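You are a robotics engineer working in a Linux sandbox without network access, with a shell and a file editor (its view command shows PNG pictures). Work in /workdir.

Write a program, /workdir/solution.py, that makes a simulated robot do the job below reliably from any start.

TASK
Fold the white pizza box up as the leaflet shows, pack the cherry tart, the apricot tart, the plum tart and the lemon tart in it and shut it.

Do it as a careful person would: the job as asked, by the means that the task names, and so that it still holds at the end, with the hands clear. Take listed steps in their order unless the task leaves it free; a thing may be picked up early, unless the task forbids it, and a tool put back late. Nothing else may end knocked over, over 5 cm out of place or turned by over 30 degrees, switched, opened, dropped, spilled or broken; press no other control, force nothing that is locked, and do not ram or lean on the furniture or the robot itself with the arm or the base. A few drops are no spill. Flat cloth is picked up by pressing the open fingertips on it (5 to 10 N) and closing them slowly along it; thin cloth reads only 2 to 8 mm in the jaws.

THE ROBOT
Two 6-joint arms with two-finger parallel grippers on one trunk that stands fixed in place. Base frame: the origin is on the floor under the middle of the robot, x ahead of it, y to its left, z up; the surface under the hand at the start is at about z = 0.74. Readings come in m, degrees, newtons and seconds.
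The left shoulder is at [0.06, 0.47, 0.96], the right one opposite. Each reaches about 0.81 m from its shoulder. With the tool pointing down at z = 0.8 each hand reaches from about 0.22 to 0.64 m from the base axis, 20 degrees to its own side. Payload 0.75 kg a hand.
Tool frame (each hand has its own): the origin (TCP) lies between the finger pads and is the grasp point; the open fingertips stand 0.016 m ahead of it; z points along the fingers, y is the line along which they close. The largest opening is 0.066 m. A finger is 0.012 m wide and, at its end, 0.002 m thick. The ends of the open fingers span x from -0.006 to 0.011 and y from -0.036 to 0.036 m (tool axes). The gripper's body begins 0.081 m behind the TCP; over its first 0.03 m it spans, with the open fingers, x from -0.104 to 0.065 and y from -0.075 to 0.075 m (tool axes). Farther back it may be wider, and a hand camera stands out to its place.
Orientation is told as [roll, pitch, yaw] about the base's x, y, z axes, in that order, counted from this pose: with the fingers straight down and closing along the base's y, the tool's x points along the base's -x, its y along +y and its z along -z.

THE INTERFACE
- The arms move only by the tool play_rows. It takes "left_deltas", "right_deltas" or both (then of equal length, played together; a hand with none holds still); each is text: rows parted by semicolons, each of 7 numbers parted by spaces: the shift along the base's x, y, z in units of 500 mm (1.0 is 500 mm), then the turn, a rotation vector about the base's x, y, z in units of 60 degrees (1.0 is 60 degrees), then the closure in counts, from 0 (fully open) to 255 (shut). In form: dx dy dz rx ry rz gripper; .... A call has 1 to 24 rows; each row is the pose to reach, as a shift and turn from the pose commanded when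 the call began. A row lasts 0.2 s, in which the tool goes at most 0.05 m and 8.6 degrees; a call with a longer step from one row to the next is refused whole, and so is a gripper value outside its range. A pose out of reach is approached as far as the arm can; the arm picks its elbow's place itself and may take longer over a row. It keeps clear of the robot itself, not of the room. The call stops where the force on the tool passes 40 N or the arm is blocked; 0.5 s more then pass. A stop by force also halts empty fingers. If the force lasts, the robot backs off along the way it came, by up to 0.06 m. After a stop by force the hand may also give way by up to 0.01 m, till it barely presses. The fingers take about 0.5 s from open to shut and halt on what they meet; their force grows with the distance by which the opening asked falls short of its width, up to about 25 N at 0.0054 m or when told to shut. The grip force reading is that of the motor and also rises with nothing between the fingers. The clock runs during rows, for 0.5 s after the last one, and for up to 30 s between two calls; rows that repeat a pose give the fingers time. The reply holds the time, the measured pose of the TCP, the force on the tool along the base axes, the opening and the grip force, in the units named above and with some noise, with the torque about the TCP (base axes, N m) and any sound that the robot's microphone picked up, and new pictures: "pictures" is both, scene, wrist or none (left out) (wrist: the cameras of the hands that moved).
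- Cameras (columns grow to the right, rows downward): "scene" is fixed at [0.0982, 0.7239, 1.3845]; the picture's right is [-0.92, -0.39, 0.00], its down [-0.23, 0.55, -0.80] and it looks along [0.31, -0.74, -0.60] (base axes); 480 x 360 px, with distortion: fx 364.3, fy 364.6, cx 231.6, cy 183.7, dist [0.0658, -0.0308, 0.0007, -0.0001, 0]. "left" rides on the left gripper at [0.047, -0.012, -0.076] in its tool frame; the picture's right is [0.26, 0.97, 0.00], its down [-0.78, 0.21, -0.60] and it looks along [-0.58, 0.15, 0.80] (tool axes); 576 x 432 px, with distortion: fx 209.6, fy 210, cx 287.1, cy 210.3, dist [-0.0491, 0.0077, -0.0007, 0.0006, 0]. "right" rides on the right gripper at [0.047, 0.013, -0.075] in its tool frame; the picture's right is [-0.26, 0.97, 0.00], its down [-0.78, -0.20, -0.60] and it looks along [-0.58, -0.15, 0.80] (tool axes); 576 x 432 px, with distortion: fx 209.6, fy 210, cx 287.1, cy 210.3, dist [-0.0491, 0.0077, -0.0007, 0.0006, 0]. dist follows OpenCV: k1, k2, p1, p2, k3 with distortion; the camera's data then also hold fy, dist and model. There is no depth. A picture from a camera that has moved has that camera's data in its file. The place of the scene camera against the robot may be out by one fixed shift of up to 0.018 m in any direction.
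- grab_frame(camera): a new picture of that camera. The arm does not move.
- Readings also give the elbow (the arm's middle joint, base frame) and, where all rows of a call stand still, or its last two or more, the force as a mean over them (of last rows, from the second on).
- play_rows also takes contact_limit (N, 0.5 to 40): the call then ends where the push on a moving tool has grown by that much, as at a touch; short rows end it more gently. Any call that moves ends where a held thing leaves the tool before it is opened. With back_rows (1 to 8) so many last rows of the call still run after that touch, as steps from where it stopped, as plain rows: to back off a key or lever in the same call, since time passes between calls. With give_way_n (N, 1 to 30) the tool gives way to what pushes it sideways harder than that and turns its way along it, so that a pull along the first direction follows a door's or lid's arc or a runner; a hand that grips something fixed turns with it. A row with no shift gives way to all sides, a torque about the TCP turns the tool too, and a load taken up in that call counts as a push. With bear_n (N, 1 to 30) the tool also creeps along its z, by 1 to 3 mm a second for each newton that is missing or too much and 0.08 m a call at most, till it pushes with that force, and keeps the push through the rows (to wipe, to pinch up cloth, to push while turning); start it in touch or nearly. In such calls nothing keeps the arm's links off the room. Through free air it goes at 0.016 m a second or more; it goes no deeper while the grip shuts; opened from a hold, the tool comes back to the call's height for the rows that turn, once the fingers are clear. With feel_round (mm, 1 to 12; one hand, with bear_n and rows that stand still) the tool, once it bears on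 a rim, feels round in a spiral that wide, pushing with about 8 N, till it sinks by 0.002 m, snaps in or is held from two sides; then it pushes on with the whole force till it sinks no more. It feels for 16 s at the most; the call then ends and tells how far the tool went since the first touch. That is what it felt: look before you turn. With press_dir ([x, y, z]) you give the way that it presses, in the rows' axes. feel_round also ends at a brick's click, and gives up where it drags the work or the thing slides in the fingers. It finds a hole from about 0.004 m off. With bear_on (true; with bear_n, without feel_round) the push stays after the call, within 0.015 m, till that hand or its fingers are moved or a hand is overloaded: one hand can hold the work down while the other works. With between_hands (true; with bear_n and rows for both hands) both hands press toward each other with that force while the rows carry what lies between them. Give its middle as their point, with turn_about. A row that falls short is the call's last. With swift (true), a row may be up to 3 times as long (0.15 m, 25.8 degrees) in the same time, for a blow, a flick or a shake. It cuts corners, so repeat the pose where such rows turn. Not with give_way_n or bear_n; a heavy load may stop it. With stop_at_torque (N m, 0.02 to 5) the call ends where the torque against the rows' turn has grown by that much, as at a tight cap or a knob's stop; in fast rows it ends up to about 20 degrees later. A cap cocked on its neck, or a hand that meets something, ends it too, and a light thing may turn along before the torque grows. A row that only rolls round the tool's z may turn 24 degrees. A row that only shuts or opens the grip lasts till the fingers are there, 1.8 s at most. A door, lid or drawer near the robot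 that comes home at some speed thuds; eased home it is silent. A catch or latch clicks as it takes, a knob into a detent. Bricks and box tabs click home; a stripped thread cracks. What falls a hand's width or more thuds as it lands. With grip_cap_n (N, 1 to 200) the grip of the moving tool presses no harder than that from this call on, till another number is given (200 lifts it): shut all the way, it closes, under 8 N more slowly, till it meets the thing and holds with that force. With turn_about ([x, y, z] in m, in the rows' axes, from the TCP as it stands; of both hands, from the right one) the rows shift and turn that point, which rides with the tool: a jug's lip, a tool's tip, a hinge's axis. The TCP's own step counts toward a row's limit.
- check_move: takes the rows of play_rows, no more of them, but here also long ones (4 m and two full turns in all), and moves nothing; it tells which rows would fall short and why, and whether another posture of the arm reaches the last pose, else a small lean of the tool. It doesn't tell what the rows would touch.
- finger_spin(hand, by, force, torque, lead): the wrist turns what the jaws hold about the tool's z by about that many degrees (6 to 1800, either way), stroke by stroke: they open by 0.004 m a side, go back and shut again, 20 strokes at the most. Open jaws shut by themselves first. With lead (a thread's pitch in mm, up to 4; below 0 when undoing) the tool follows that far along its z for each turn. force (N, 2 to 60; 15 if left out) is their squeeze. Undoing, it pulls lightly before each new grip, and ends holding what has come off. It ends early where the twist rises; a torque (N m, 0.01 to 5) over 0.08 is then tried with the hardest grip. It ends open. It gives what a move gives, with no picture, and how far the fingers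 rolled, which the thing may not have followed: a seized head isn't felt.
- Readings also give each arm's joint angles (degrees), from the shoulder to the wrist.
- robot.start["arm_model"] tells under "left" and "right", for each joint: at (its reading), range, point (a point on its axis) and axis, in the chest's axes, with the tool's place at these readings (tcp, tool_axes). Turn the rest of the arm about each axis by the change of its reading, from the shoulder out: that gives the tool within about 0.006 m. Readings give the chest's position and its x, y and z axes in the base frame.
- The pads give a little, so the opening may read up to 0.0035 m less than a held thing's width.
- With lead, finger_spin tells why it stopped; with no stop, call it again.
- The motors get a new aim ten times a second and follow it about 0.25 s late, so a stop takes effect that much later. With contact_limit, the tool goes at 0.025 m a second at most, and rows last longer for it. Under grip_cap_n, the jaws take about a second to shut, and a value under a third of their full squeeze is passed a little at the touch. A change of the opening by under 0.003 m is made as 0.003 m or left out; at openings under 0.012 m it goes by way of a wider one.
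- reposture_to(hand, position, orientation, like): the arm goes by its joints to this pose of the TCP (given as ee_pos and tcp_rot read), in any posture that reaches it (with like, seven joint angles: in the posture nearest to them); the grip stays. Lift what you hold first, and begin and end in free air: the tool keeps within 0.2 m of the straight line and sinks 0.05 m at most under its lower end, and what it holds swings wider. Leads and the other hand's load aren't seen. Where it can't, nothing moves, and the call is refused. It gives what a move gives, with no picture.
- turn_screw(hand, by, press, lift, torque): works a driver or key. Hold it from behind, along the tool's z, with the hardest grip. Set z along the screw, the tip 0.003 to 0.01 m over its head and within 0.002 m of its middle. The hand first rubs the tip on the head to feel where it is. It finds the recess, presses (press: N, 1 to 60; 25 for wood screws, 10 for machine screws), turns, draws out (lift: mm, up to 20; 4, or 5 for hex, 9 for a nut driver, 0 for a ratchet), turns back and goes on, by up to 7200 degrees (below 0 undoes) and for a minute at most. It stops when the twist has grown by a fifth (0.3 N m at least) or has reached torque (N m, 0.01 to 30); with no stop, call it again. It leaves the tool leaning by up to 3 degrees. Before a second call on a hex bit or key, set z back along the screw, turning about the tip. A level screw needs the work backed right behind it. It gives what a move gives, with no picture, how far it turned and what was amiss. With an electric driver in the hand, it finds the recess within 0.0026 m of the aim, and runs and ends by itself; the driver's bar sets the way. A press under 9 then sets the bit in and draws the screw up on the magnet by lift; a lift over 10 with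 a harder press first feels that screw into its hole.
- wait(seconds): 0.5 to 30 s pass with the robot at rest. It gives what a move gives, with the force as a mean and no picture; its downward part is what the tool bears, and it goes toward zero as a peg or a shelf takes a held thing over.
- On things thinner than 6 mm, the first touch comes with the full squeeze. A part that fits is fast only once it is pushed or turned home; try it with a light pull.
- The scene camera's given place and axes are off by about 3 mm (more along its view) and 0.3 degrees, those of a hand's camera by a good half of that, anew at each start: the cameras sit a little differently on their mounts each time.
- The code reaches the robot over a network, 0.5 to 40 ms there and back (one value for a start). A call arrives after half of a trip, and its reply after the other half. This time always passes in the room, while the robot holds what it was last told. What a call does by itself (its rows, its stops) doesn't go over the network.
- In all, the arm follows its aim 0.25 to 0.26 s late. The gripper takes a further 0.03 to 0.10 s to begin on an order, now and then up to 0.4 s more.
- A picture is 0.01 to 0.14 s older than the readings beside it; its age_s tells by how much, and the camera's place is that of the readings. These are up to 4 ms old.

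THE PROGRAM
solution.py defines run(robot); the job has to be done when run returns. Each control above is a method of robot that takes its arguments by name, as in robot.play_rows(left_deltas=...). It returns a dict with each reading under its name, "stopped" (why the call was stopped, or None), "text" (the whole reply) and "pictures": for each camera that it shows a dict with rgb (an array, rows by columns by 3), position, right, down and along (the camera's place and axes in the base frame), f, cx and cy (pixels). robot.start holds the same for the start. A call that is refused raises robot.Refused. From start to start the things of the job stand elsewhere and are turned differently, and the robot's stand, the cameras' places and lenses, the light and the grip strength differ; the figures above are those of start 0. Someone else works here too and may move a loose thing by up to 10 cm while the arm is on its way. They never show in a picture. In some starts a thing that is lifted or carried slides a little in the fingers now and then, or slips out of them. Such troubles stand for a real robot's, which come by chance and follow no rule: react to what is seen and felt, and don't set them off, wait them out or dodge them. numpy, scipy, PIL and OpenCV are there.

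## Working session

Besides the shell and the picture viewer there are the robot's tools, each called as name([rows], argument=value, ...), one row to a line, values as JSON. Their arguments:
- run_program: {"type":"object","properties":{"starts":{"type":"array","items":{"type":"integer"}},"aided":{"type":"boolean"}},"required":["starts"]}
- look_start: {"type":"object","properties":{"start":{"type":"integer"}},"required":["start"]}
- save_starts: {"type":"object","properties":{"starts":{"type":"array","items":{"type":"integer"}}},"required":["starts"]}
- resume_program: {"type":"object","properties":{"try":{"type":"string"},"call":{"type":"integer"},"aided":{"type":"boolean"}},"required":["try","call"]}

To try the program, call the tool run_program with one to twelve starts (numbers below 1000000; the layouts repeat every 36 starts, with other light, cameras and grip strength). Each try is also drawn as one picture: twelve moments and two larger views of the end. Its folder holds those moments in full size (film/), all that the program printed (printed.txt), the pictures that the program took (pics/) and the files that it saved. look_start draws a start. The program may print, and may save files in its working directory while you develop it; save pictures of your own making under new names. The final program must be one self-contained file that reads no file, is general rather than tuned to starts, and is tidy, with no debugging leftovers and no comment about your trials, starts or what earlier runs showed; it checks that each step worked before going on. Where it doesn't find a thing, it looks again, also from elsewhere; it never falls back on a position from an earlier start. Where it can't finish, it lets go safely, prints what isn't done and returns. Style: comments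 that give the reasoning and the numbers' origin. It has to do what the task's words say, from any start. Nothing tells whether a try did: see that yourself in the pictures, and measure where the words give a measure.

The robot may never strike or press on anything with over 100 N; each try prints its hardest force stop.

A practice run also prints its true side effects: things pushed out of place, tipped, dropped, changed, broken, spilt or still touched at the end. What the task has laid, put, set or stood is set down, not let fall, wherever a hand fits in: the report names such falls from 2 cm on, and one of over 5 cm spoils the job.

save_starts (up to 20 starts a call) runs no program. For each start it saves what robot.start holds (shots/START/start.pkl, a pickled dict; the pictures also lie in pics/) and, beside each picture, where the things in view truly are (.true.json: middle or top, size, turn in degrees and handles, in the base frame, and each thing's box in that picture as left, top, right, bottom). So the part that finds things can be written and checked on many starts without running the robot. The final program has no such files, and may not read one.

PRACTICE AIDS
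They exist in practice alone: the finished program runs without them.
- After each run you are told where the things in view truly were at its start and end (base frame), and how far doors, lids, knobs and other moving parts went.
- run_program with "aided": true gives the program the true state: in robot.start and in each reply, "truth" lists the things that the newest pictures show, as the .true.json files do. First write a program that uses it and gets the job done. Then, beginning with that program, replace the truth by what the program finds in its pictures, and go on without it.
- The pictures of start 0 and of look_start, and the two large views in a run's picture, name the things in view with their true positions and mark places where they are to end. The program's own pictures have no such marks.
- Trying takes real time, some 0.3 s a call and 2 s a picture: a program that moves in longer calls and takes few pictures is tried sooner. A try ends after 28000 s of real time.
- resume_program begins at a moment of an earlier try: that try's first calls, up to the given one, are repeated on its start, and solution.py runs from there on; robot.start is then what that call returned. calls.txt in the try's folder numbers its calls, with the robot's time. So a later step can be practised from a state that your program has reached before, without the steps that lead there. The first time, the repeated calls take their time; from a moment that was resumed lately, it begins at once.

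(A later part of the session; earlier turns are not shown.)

```bash
cd /workdir; ./mk.sh 99 10; cat cfg.json; cat src/z_dbg.py; cat src/p6_job.py
```

```text
{"until": 99, "tries": 10, "resume": ["", 0], "peek": []}


# ======== development only ========
import sys, pickle, time, traceback, os, glob, json, copy
np.set_printoptions(precision=1, suppress=True, linewidth=220)
CFG = json.load(open('/workdir/cfg.json'))
TRUE = {'front': 'front wall', 'top': 'wall top', 'inner': 'inner wall', 'back': 'back wall', 'lid': 'lid', 'flap': 'lid flap'}
def true_name(n, sense):
    if n in TRUE: return 'white pizza box ' + TRUE[n]
    lr = 'right' if (n[-1] == '+') == (sense > 0) else 'left'
    return 'white pizza box %s %s' % (lr, n[:-1].replace('wing', 'lid wing'))
def short(n): return n.replace('front ear', 'fe').replace('back ear', 'be')
class Proxy:
    def __init__(s, robot):
        s._r = robot; s.start = robot.start; s.Refused = robot.Refused; s.log = []; s.truth = {}; s.job = None; s.base = 0; s.pics = 0
        s.time = robot.start.get('time', 0); s.last = robot.start; s.seen(robot.start)
    def seen(s, rep):
        s.fresh = set()
        for t in rep.get('truth') or []:
            s.truth[t['name']] = t; s.fresh.add(t['name'])
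    def n(s): return s.base + len(s.log)
    def __getattr__(s, name):
        def call(**kw):
            where = [f.name for f in traceback.extract_stack()[:-1] if f.name not in ('move', 'play', 'call', 'arrive', 'guide', 'views', '<listcomp>', 'prepared', 'attempt', 'run', '<lambda>', 'dbg_observe')][-2:]
            try: rep = getattr(s._r, name)(**kw)
            except Exception as e:
                s.log.append({'name': name, 'args': kw, 'rep': {}, 'refused': str(e), 'tag': where[-1]}); print('REFUSED', name, str(e)[:300]); raise
            s.log.append({'name': name, 'args': kw, 'rep': rep, 'tag': '/'.join(where)})
            W = s.job.world
            s.log[-1]['state'] = dict(x=W.x.copy(), P=W.P.astype(np.float32) if rep.get('pictures') else None, level={h: s.job.hands[h].level for h in HANDS}, goal={h: a.goal.copy() for h, a in W.arms.items()})
            if rep.get('pictures'): s.seen(rep); s.pics += 1
            if 'left_ee_pos' in rep: s.last = rep
            if rep.get('stopped'): print(s.n(), 'STOPPED', where, rep['stopped'][:110])
            for line in rep.get('text', '').split('\n'):
                if 'heard' in line.lower() or 'reach' in line: print(s.n(), 'TEXT', where, line[:200])
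            if name == 'play_rows' and where[-1] in CFG.get('peek', []):
                cam = 'right' if 'right_deltas' in kw else 'left'
                pic = s._r.grab_frame(camera='right' if where[-1] == 'tuck_flap' else cam); s.log.append({'name': 'grab_frame', 'args': {}, 'rep': pic, 'tag': 'peek', 'state': s.log[-1]['state']}); s.seen(pic)
                print(s.n() - 1, 'peek', where[-1], 'w%.1f f%.1f' % (rep[cam + '_width'] / MM, rep[cam + '_finger_force']), ' '.join('%s=%.0f' % (short(n), a) for n, a in true_angles(s).items() if true_name(n, W.sense) in s.fresh and a > 3 and not (W.locked and n in LOCKED_FOLDS)), np.array(s.truth.get('white pizza box wall top', {}).get('centre', [0, 0]))[:2] / MM)
            return rep
        return call
def true_angles(P):
    return {n: P.truth[true_name(n, P.job.world.sense)]['now'] for n in NAMES[1:] if true_name(n, P.job.world.sense) in P.truth}
def state_text(P, before):
    W = P.job.world; b = P.truth.get('white pizza box'); A = true_angles(P); txt = 'box %.0f %.0f %.1f' % (*W.x[PLACE][:2] / MM, W.x[YAW] / DEG)
    if b: txt += ' err %.1f %.1f %.1f' % (*(W.x[PLACE][:2] - b['centre'][:2]) / MM, (W.x[YAW] / DEG - b['yaw'] + 180) % 360 - 180)
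    for k, n in enumerate(NAMES[1:], 1):
        if before[k] > 3.5 or n in A and abs(A[n] - W.angle(n)) > 4:
            txt += ' %s=%.1f~%.0f' % (short(n), W.angle(n), W.doubt(n)) + ('(%s%.1f)' % ('' if true_name(n, W.sense) in P.fresh else '?', A[n]) if n in A else '')
    return txt
_fit = World.fit
def dbg_fit(self, views):
    before = np.sqrt(np.diag(self.P)[FOLDS]) / DEG; q = _fit(self, views); P = PROXY
    print(P.n(), ' ', P.log[-1]['tag'] if P.log else '', ''.join(v.arm.name[0] if v.arm else 's' for v in views), 'q%.2f' % q, state_text(P, before), 'play %.2f' % max(np.abs(a.errors[PLAY]).max() / DEG for a in self.arms.values()))
    return q
World.fit = dbg_fit
_sight = World.sight_fingertips
def dbg_sight(self, view):
    e = view.arm.errors[EYE_SHIFT].copy(); ok = _sight(self, view); print('   tips', view.arm.name, ok, e / MM, '->', view.arm.errors[EYE_SHIFT] / MM); return ok
World.sight_fingertips = dbg_sight
def run(robot):
    global PROXY
    sys.stdout = open('out.txt', 'w', buffering=1); t0 = time.time()
    P = PROXY = Proxy(robot); checks = {}; first = 0
    if 'arm_model' not in robot.start or robot.start.get('time', 0) > 0:
        run_dir, first = CFG['resume']
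        c = pickle.load(open(sorted(glob.glob('/workdir/runs/%s*' % run_dir))[0] + '/checks.pkl', 'rb'))[first]
        P.start = c['start']; job = Job(P); P.base = c['call']; P.truth = {**c['truth'], **P.truth}
        job.world.x[:], job.world.P = c['x'], c['P']
        for k in ('tarts', 'clicks', 'packed'): setattr(job, k, c[k])
        for h, hand in job.hands.items():
            hand.level, hand.bias = c['hands'][h][:2]; hand.pin = c['hands'][h][2] if len(c['hands'][h]) > 2 else round(-c['arms'][h]['push'][2])
            for k, v in c['arms'][h].items(): setattr(hand.arm, k, v)
        start = c['start']; job.edge = c.get('edge', 0.0); job.sides_raised = first > 3; job.world.calibrated = True
        if job.clicks and first > 6: job.world.lock()
    else:
        job = Job(P); start = {k: v for k, v in robot.start.items() if k != 'pictures'}
    P.job = job
    try:
        for k, (what, step) in enumerate(job.steps()):
            if k < first: continue
            checks[k] = copy.deepcopy(dict(call=P.n(), start=start, x=job.world.x, P=job.world.P, tarts=job.tarts, clicks=job.clicks, packed=job.packed, edge=job.edge, truth=P.truth,
                hands={h: (v.level, v.bias, v.pin) for h, v in job.hands.items()}, arms={h: {f: getattr(a, f) for f in ('goal', 'sent', 'way', 'trim', 'opening', 'push', 'q', 'reading', 'width')} for h, a in job.world.arms.items()}))
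            print('== STEP', k, what, 'call', P.n(), 't%.0f' % P.last.get('time', 0), 'real %.0f' % (time.time() - t0), 'level %.1f %.1f' % tuple(h.level for h in job.hands.values()), 'edge %.3f' % job.edge if k == 1 else '')
            if k >= CFG['until']: break
            if not job.attempt(what, step, CFG['tries']): print('GAVE UP'); break
        else:
            print('DONE', P.n(), 'pics', P.pics, 'real %.0f' % (time.time() - t0), {short(n): round(a) for n, a in true_angles(P).items()}); job.finish()
    except Exception: print(traceback.format_exc())
    finally:
        pickle.dump({'start': robot.start, 'log': P.log, 'base': P.base}, open('log.pkl', 'wb')); pickle.dump(checks, open('checks.pkl', 'wb'))


# ---------------------------------------------------------------------------------------------
# The job.

# Where the box lies (x, y, yaw, with the lid to the left) until its sides stand, until its front
# wall is locked, and from then on: there the arms reach all round the part in hand with their
# elbows well bent, and keep clear of the robot's own shelf. Last in each line: how far at least
# the box's middle has to be from the table's edge.
STATIONS = np.array([(0.412, -0.115, -6 * DEG, 0.125), (0.403, -0.04, -6 * DEG, 0.105), (0.408, -0.035, 0, 0.112)])
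# What the blank and the hands low down take up there, as (half width, least y, most y) in mm
WORK_SPACE = ((150, -205, 372), (45, -380, 392))
# Places of the tarts in the box, far one first; the fingers go into the gaps between them
LID_END_PLACES, FRONT_END_PLACES = ((35, 36), (-33, 36)), ((33, -30), (-33, -30))
TABLE_FRICTION = 0.45   # of the card on the table, measured
GRASP_HEIGHT = 7        # mm: clear of the table, and so low that a tart can slide 12 mm and still be held
TART_GRIP = 3           # N: a tart weighs about 0.4 N and would keep a dent from 7 N on
# (angle, spread) of the back wall, the lid and the flap; a lid that is let go half way springs open
LID_STATES = {"ajar": ((90, 2), (61, 5), (48, 13)), "ajar or shut": ((88, 2), (80, 15), (60, 18)),
              "shut": ((88, 2), (93, 4), (86, 4)), "sprung": ((52, 4), (45, 13), (45, 13))}


def tarts_show(views):
    """Whether the packed tarts are in sight; a shut lid hides them all."""
    return any(len(find_tarts(view, TABLE + CARD)) > 1 for view in views)


class Job(Rig):
    def __init__(self, robot):
        super().__init__(robot)
        self.sides_raised = self.lid_creased = False
        self.packed = {}                # name -> its place in the box
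        self.taken = None               # point and pose at which the tart in hand was gripped

    @property
    def lid_hand(self):
        return self.hands["left" if self.world.sense > 0 else "right"]

    @property
    def front_hand(self):
        return self.hands["right" if self.world.sense > 0 else "left"]

    # ---- finding things

    def look_down(self, hand, point, z, lean=None):
        pose = hand.reaching(point, z, hand.best_lean((point, z)) if lean is None else lean, FULL_WIDTH)
        hand.fly(pose)
        hand.arrive(pose)

    def find_blank(self):
        """Find the flat blank anywhere in reach. A try that has failed may have taught something
        wrong, so the next one begins from nothing, and from other lookouts."""
        world = self.world
        world.forget()
        self.tarts.clear()
        if self.setbacks:
            x, y = ((0.5, 0.28), (0.42, 0.2), (0.34, 0.3))[self.setbacks % 3]
            for hand in self.hands.values():
                self.look_down(hand, np.array([x, y * hand.side]), 220 + 4 * self.setbacks)
        views = self.views("scene", *HANDS)
        x, y, yaw = world.search(views, range(-88, 90, 4), 0.35, 0.02)
        # The blank's two ends look much alike from afar; its middle lies 83 mm from the floor's.
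        # The hands' views are still up to 6 degrees out, so the fit is begun from all round.
        ends = (x, y, yaw), (x - 0.165 * np.sin(yaw), y + 0.165 * np.cos(yaw), yaw + np.pi)
        around = [(0, 0, 0)] + [(0.02 * cos(angle), 0.02 * sin(angle), 0) for angle in range(0, 360, 60)]
        if not self.locate(views, [np.add(end, shift) for shift in around for end in ends], 20):
            raise Failed("the blank is not made out")
        return views

    def calibrate(self):
        """Look at the blank from high and from low, there with the fingertips before the card."""
        scenes, spots = self.find_blank()[:1], self.drag_spots()
        for hand, spot in spots.items():
            self.look_down(hand, self.world.at(*spot), 190)
        scenes += self.observe("scene", *HANDS)[:1]
        for z in (70, 45):
            self.move({hand: [hand.reaching(self.world.at(*spot), z, hand.best_lean((self.world.at(*spot), z)), FULL_WIDTH)]
                       for hand, spot in spots.items()})
            for view in self.observe(*[hand.name for hand in spots]):
                view.arm.learn()
                if self.world.sight_fingertips(view):
                    del spots[self.hands[view.arm.name]]
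            if not spots:
                break
        for view in scenes:
            self.world.aim(view)
        self.edge = max(map(table_edge, scenes))
        self.world.calibrated = True

    def find_box_again(self):
        """Look for the box, folded as it is, up to 0.15 m from where it was."""
        world = self.world
        for away in (210, 130):
            z = max(200, world.top() + 70)
            self.look_down(self.front_hand, world.at(-20, -away), z)
            self.lid_hand.rise(z)
            self.look_down(self.lid_hand, world.at(-20, away + 130), z)
            views = self.views("scene", *HANDS)
            if self.lid_creased:
                self.expect_lid("sprung" if tarts_show(views) else "shut")
            if self.locate(views, [(*world.x[PLACE][:2], world.x[YAW]), world.search(views, range(-32, 33, 4), 0.15, 0.005)], 8):
                return
        raise Failed("the box is not in sight")

    def find_tart(self, name):
        """Where a tart is; if that isn't known, each hand searches its own side of the table."""
        z = max(240, self.world.top() + 50)
        # (x, y, lean): together these views cover the table from the robot's shelf to the end of its reach
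        places = (0.43, 0.42, 4), (0.36, 0.42, -15), (0.43, 0.26, 4), (0.36, 0.3, -20), (0.56, 0.42, 4), (0.56, 0.26, 4), (0.3, 0.26, 4)
        lookouts = [(hand, np.array([x, y * hand.side]), lean) for x, y, lean in places for hand in self.hands.values()]
        for hand, point, lean in [(self.front_hand, self.world.at(0, -50), 4)] * self.world.locked + lookouts:
            if name in self.tarts:
                break
            hand.rise(z)
            self.look_down(hand, point, z, lean)
            self.note_tarts(self.views(hand.name, "scene"))
        if name not in self.tarts:
            raise Failed(f"the {name} tart is not in sight")
        return self.tarts[name][0]

    # ---- handling tarts

    def hand_for(self, point):
        return self.hands["left" if point[1] > self.world.at(0, 40)[1] else "right"]

    def grasp_pose(self, hand, point, lean):
        """Beside the robot's own shelf (x under 0.19) the jaws close along it and lean away from it."""
        pose = hand.reaching(point, GRASP_HEIGHT, lean, FULL_WIDTH)
        if point[0] < 0.28:
            pose = pose._replace(axes=frame([sin(lean), 0, -cos(lean)], np.array([0, 1.0, 0])))
        return pose.shifted(pose.axes[:, 2] * [1, 1, 0] * 8 * MM)

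    def pick(self, hand, name, lean):
        """Look at a tart closely, follow it if it has been moved a little, and grip it gently."""
        point = self.find_tart(name)
        hand.rise(self.world.top() + 50)
        hand.fly(self.grasp_pose(hand, point, lean).backed(130))
        # The last look is from just over the tart, and has to agree with the one before:
        # the open jaws clear the cup by only 5 mm a side.
        for back in (100, 58, 37, 37, 37):
            hand.arrive(self.grasp_pose(hand, point, lean).backed(back), stride=20)
            views = self.views(hand.name)
            self.tarts.pop(name, None)
            self.note_tarts(views)
            point, shift = self.find_tart(name), np.linalg.norm(self.find_tart(name) - point)
            if back == 37 and shift < 3 * MM or shift > 35 * MM or hand.height > 130:
                break
        if shift > 3 * MM or hand.height > 130:
            raise Failed(f"the {name} tart has been moved")
        pose = self.grasp_pose(hand, point, lean)
        hand.move(pose.backed(24), pose, stride=10)
        hand.move(*[pose.opened(0)] * 6, cap=TART_GRIP)
        hand.tart, self.taken = name, (point, pose)
        del self.tarts[name]
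        hand.move(pose.opened(0).raised(30), stride=15)
        self.check_held(hand, name)

    def check_held(self, hand, name):
< truncated lines 251-423 >
...d.angle("top") + world.angle("inner") < 11:
                Crease(hem.hand, "inner").set_to(10)
            hem.hand.fly(hem.outer(-110, 110, 0, 30))
            hem.crease_top()
            self.observe(*HANDS)
            if world.doubt("top") > VAGUE or world.angle("top") < 40:
                raise Failed("the top of the front wall is not creased")
        if world.angle("front") < 80:
            hem.hand.fly(hem.outer(-100, 115, -10, 30))
            hem.roll_over()
        else:
            hem.hand.fly(hem.outer(3, 110, 0))
            hem.hand.move(hem.outer(3, 60, 0, 0, 30), hem.outer(3, 9, 0, 0, 30), *[hem.outer(3, 9, 0)] * 4, stride=10, cap=FULL_GRIP)
        hem.lock()
        hem.press_home()
        if self.clicks < 1:
            raise Failed("the tabs have not clicked into their slots")
        world.lock()
        self.lid_hand.unhold()

    def crease_wing(self, s):
        """A wing slides in past the side only if it stands at 87 degrees or more."""
        Crease(self.lid_hand, named("wing", s), 260).set_to(86.5)

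    def crease_flap(self):
        """Only half creased, the flap springs against the inner wall, and that keeps the lid shut."""
        Crease(self.lid_hand, "flap").set_to(48)

    def behind_lid(self, angle):
        """The shut fingers on the outside of the lid, which turns with the back wall at this angle.
        Under 12 degrees the gripper's body would come down to the height of a tart."""
        angle = max(angle, 12)
        return self.lid_hand.pose(0, 96.6 + 205 * cos(angle) + 3 * sin(angle), 1.4 + 205 * sin(angle),
                                  -np.interp(angle, (60, 90), (55, 35)))

    def on_lid(self, gape, r, hand=None, lean=-35):
        """The shut fingers r out on the lid, which gapes by this angle from the upright back wall."""
        return (hand or self.lid_hand).pose(0, 97.5 - r * cos(gape) + 3 * sin(gape), 49.4 + r * sin(gape) + 2.6 * cos(gape), lean)

    def lid_slope(self):
        return min(self.world.angle("back") + 0.8 * self.world.angle("lid"), 90)

    def get_behind_lid(self):
        hand, pose = self.lid_hand, self.behind_lid(self.lid_slope() - 10)
        hand.rise(self.world.top() + 50)
        hand.fly(pose.backed(110).raised(max(self.world.top() - 70, 60)))
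        hand.arrive(pose.backed(110), pose.shifted(self.world.towards(0, 45 * MM)))
        hand.move(pose, stride=15, cap=FULL_GRIP)

    def raise_lid(self):
        """Lift the lid by a wing until a finger fits behind it, then push the back wall upright."""
        world, hand = self.world, self.lid_hand
        self.front_hand.hold(0, -22, 25, 14)

        def on_wing(angle, opening=0):
            return hand.pose(-87.6, 96.6 + 172 * cos(angle) - 20 * sin(angle), 1.4 + 172 * sin(angle) + 20 * cos(angle),
                             0.3 * angle - 10, opening, crosswise=True)

        if world.angle("back") < 13:
            hand.fly(on_wing(0, 24).raised(90))
            hand.arrive(on_wing(self.lid_slope(), 24).raised(40))
            self.observe(hand.name)
            start = max(self.lid_slope(), 0)
            hand.move(on_wing(start, 24), *[on_wing(start)] * 4, stride=20, cap=12)
            if not 1.2 < hand.width < 5:
                raise Failed("the wing is not between the fingers")
            world.expect("back", 18, 13)
            world.expect("lid", 4, 3)
            hand.move(*map(on_wing, np.linspace(start, 70, 15)[1:]), stride=20)
            hand.move(*map(on_wing, range(65, 19, -5)), *[on_wing(20, 24)] * 2, on_wing(20, 24).backed(80), stride=20)
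            self.observe(*HANDS)
            if world.doubt("back") > VAGUE or world.angle("back") < 13:
                raise Failed("the lid does not stay lifted")
        self.get_behind_lid()
        world.expect("back", 35, 13)
        hand.move(*map(self.behind_lid, np.linspace(self.lid_slope() - 15, 90, 15)), *[self.on_lid(gape, 150) for gape in (85, 80, 75, 70)], stride=20)
        hand.move(*map(self.behind_lid, (90, 75, 60, 45, 30)), self.behind_lid(27).backed(90), stride=20)
        self.front_hand.unhold()
        self.observe("scene", self.front_hand.name)
        if world.doubt("back") > VAGUE or world.angle("back") < 25:
            raise Failed("the back wall does not stay up")
        hand.park()

    # ---- packing and shutting

    def pack(self, name):
        world = self.world
        self.clear_space()
        if name in self.packed:
            return
        hand = self.hand_for(self.find_tart(name))
        other = self.front_hand if hand is self.lid_hand else self.lid_hand
        if abs(other.here().tip[1]) < 0.3:
            other.park()
        place = self.free_place(hand)
        lean = min(hand.best_lean((self.find_tart(name), GRASP_HEIGHT), (world.at(*place), GRASP_HEIGHT)), 20)
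        self.pick(hand, name, lean)

        def goal():
            return self.grasp_pose(hand, world.at(*place), lean).raised(CARD / MM).opened(0)

        # as low as can be: the one hand has to pass over the raised lid, the other over the front wall
        if hand is self.lid_hand:
            high = world.top() + 30
            way = [hand.here().raised(high - 30), goal().raised(high).shifted(world.towards(0, 0.12))]
        else:
            way = [hand.here().raised(38)]
        hand.arrive(*way, goal().raised(65), stride=25)
        self.check_held(hand, name)
        self.observe(hand.name, "scene")
        self.put(hand, name, goal(), 60)
        seen = find_tarts(self.views(hand.name)[0], TABLE + CARD)
        if name in seen:
            self.note_packed(name, seen[name][0])
        if name not in self.packed:
            raise Failed(f"the {name} tart is not seen in the box")
        hand.move(*[pose.opened(60) for pose in way[::-1]])

    def before_box(self):
        return self.front_hand.pose(-15, -185, 120, 24)

    def expect_lid(self, state):
        for name, (angle, spread) in zip(("back", "lid", "flap"), LID_STATES[state]):
            self.world.expect(name, angle, spread)

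    def lid_is_down(self):
        self.expect_lid("ajar or shut")
        self.observe("scene", *HANDS, slid=6)
        return self.world.doubt("lid") < VAGUE and self.world.angle("back") + self.world.angle("lid") > 170

    def astride(self, gape, r=None, lean=-35):
        """The open fingers, one of them r out on the lid; if no r is given, so far out that at the
        full lean the other one is just behind the back wall."""
        pose = self.on_lid(gape, r or (53.5 + 3 * sin(gape)) / cos(gape), lean=lean)
        return pose.shifted(self.world.towards(0, cos(lean), sin(lean)) * FULL_WIDTH / 2 * MM).opened(FULL_WIDTH)

    def lower_lid(self):
        """Push on the lid far out. While its own crease is new and stiff, the back wall rises first."""
        world, hand = self.world, self.lid_hand
        self.get_behind_lid()
        angles = np.linspace(self.lid_slope(), 90, 11)
        world.expect("back", 40, 13)
        hand.move(*map(self.behind_lid, angles), stride=20)
        self.lid_creased = True
        hand.arrive(*[self.astride(gape, np.interp(gape, (45, 65), (110, 150)), np.interp(gape, (40, 70), (-12, -35)))
                      for gape in range(85, 29, -5)], stride=12)
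        self.expect_lid("ajar")
        self.observe("scene", self.front_hand.name)
        hand.move(self.astride(24, lean=-12), self.astride(22, lean=-12), stride=8)

    def lower_sprung_lid(self):
        """A creased lid would give first and jam its wings behind the ears. So the back wall itself
        is pushed upright, against the other hand, and the fingers then open over the lid."""
        world, hand, front = self.world, self.lid_hand, self.front_hand

        def on_back(angle, opening=0, lean=-55):
            pose = hand.pose(0, 96.6 + 37 * cos(angle) + 2.5 * sin(angle), 1.4 + 37 * sin(angle), lean, opening)
            return pose.shifted(world.towards(0, -cos(lean), -sin(lean)) * opening / 2 * MM)

        front.arrive(front.pose(0, -160, 90, 50), front.pose(0, -125, 35, 50))
        front.move(front.pose(0, -100, 30, 50), stride=10)
        hand.rise(world.top() + 50)
        hand.fly(on_back(40).backed(170).raised(60))
        hand.arrive(on_back(40).backed(130), on_back(40).backed(40))
        hand.move(on_back(40).backed(40), cap=FULL_GRIP)
        hand.guide(*map(on_back, range(40, 91, 10)))
        hand.guide(*[on_back(90, opening) for opening in np.linspace(0, FULL_WIDTH, 9)])
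        hand.guide(*[on_back(90, FULL_WIDTH, lean) for lean in (-48, -41, -35)])
        front.arrive(front.pose(0, -150, 50, 50), self.before_box(), stride=20)
        self.expect_lid("ajar")
        self.observe("scene", front.name)

    def tuck_flap(self):
        """One hand holds the lid ajar and keeps the box from sliding, while the other bends the
        flap in past the inner wall. Only when the lid is half way down may that hand draw back."""
        world, hand, front = self.world, self.lid_hand, self.front_hand

        def flank(y, z, push):
            # leaning by 24 degrees, the flank of the shut fingers is upright and bears on the flap's edge
            return front.pose(0, y - 2, z, 24)._replace(push=world.towards(0, push))

        front.arrive(front.pose(0, -150, 118, 24), flank(-123, 92, 0), stride=20)
        hand.bias = np.zeros(3)
        hand.guide(self.astride(22).pressing(2))
        hand.guide(self.astride(22)._replace(push=world.towards(0, -2, -3)), gain=(0, 0.6))
        for y, z, push in ((-116, 91, 0), (-108, 88, 1), (-96, 70, 3), (-86, 66, 4), (-79, 63, 4), (-78, 58, 4)):
            front.guide(flank(y, z, push), stride=5, gain=(0.6, 0.6))
        # The edge has to slide down the flank, which so near the hinge takes 8 N or more.
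        # Its friction then holds the box, and the finger behind the back wall is taken off.
        for press in range(3, 20, 3):
            hand.guide(self.astride(9, lean=-29).pressing(press), stride=5, gain=(0, 0))
            if hand.here().tip[2] < self.astride(11, lean=-29).tip[2]:
                break
        self.move({front: [flank(-83, 56, 3).shifted(front.bias), flank(-90, 57, 0)],
                   hand: [self.astride(0, lean=-29).pressing(min(press, 10))]}, 3)

    def close_lid(self):
        """The hand on the lid rises only a little until the lid is seen to stay down."""
        hand, front = self.lid_hand, self.front_hand
        for _ in range(4):
            try:
                self.tuck_flap()
            except Failed as trouble:
                print(f"While tucking the flap in: {trouble}.")
            away = front.here().raised(4).shifted(self.world.towards(0, -18 * MM))
            front.arrive(away, away.raised(40), self.before_box(), stride=12)
            hand.move(hand.here(), self.astride(22, lean=-12), stride=8)
            if self.lid_is_down():
                return hand.move(hand.here().raised(30), hand.pose(0, 160, 130, -35, FULL_WIDTH), stride=15)
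        raise Failed("the flap does not go in")

    def shut(self):
        front = self.front_hand
        front.fly(self.before_box())
        front.move(self.before_box(), cap=FULL_GRIP)
        try:
            self.observe("scene", front.name)
            if self.world.angle("back") < 75:
                (self.lower_sprung_lid if self.lid_creased else self.lower_lid)()
                self.close_lid()
            front.arrive(self.on_lid(18, 168, front, 24), self.on_lid(12, 168, front, 24), stride=15)
            front.move(self.on_lid(2, 168, front, 24), self.on_lid(-1.5, 168, front, 24).pressing(3), stride=4)
            front.arrive(self.on_lid(3, 168, front, 24), self.before_box(), stride=15)
            if tarts_show(self.views(front.name)) or not self.lid_is_down():
                raise Failed("the lid does not stay shut")
        except Failed:
            if self.lid_creased:
                self.expect_lid("sprung")
            raise

    # ---- the whole

    def steps(self):
        """(what is to be done, how), in the leaflet's order."""
        yield "finding the blank and learning how the arms stand", self.calibrate
        yield "placing the blank", self.centre
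        for s in (1, -1):
            yield "raising the sides", self.with_room(self.lid_hand, self.raise_side, s, slack=5)
        yield "folding the back ears in", self.with_room(None, self.fold_ears, "back")
        yield "folding the front ears in", self.with_room(None, self.fold_ears, "front")
        yield "folding and locking the front wall", self.fold_front
        for s in (1, -1):
            yield "folding the lid's wings", self.with_room(self.front_hand, self.crease_wing, s, slack=11 if s > 0 else 18)
        yield "folding the lid's flap", self.with_room(self.front_hand, self.crease_flap, slack=18)
        # the back wall would jam under ears that rest much short of square
        yield "setting the back ears square", self.with_room(None, self.fold_ears, "back", 154, 86)
        yield "raising the back wall and the lid", self.raise_lid
        for name in FILLINGS:
            yield f"packing the {name} tart", lambda name=name: self.pack(name)
        yield "shutting the lid", self.shut

    def with_room(self, idle, step, *arguments, slack=12):
        """The step, begun with the box at its station, the tarts clear and the idle hand parked."""
        def prepared():
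            for hand in self.hands.values():
                hand.unhold()
            self.clear_space()
            self.centre(5 if self.setbacks else slack)
            if idle and abs(idle.here().tip[1]) < 0.38:
                idle.park()
            step(*arguments)
        return prepared

    def let_go(self):
        for hand in sorted(self.hands.values(), key=lambda hand: hand.pin):
            for tries in range(5):
                try:
                    if hand.tart and tries < 3:
                        self.put_back(hand)
                    hand.withdraw()
                    break
                except Failed as trouble:
                    print(f"While letting go: {trouble}.")

    def attempt(self, what, step, tries=10):
        for self.setbacks in range(tries):
            try:
                if self.setbacks and self.world.calibrated:
                    self.find_box_again()
                step()
                return True
            except Failed as trouble:
                print(f"While {what}: {trouble}.")
                self.let_go()
        return False

    def finish(self):
        self.let_go()
        for hand in self.hands.values():
            hand.park()


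def run(robot):
    job = Job(robot)
    steps = job.steps()
    for what, step in steps:
        if not job.attempt(what, step):
            print("Not done:", ", ".join(dict.fromkeys([what] + [what for what, _ in steps])) + ".")
            break
    else:
        print("The box is folded, packed and shut.")
    try:
        job.finish()
    except Failed as trouble:
        print(f"While clearing the hands: {trouble}.")
```

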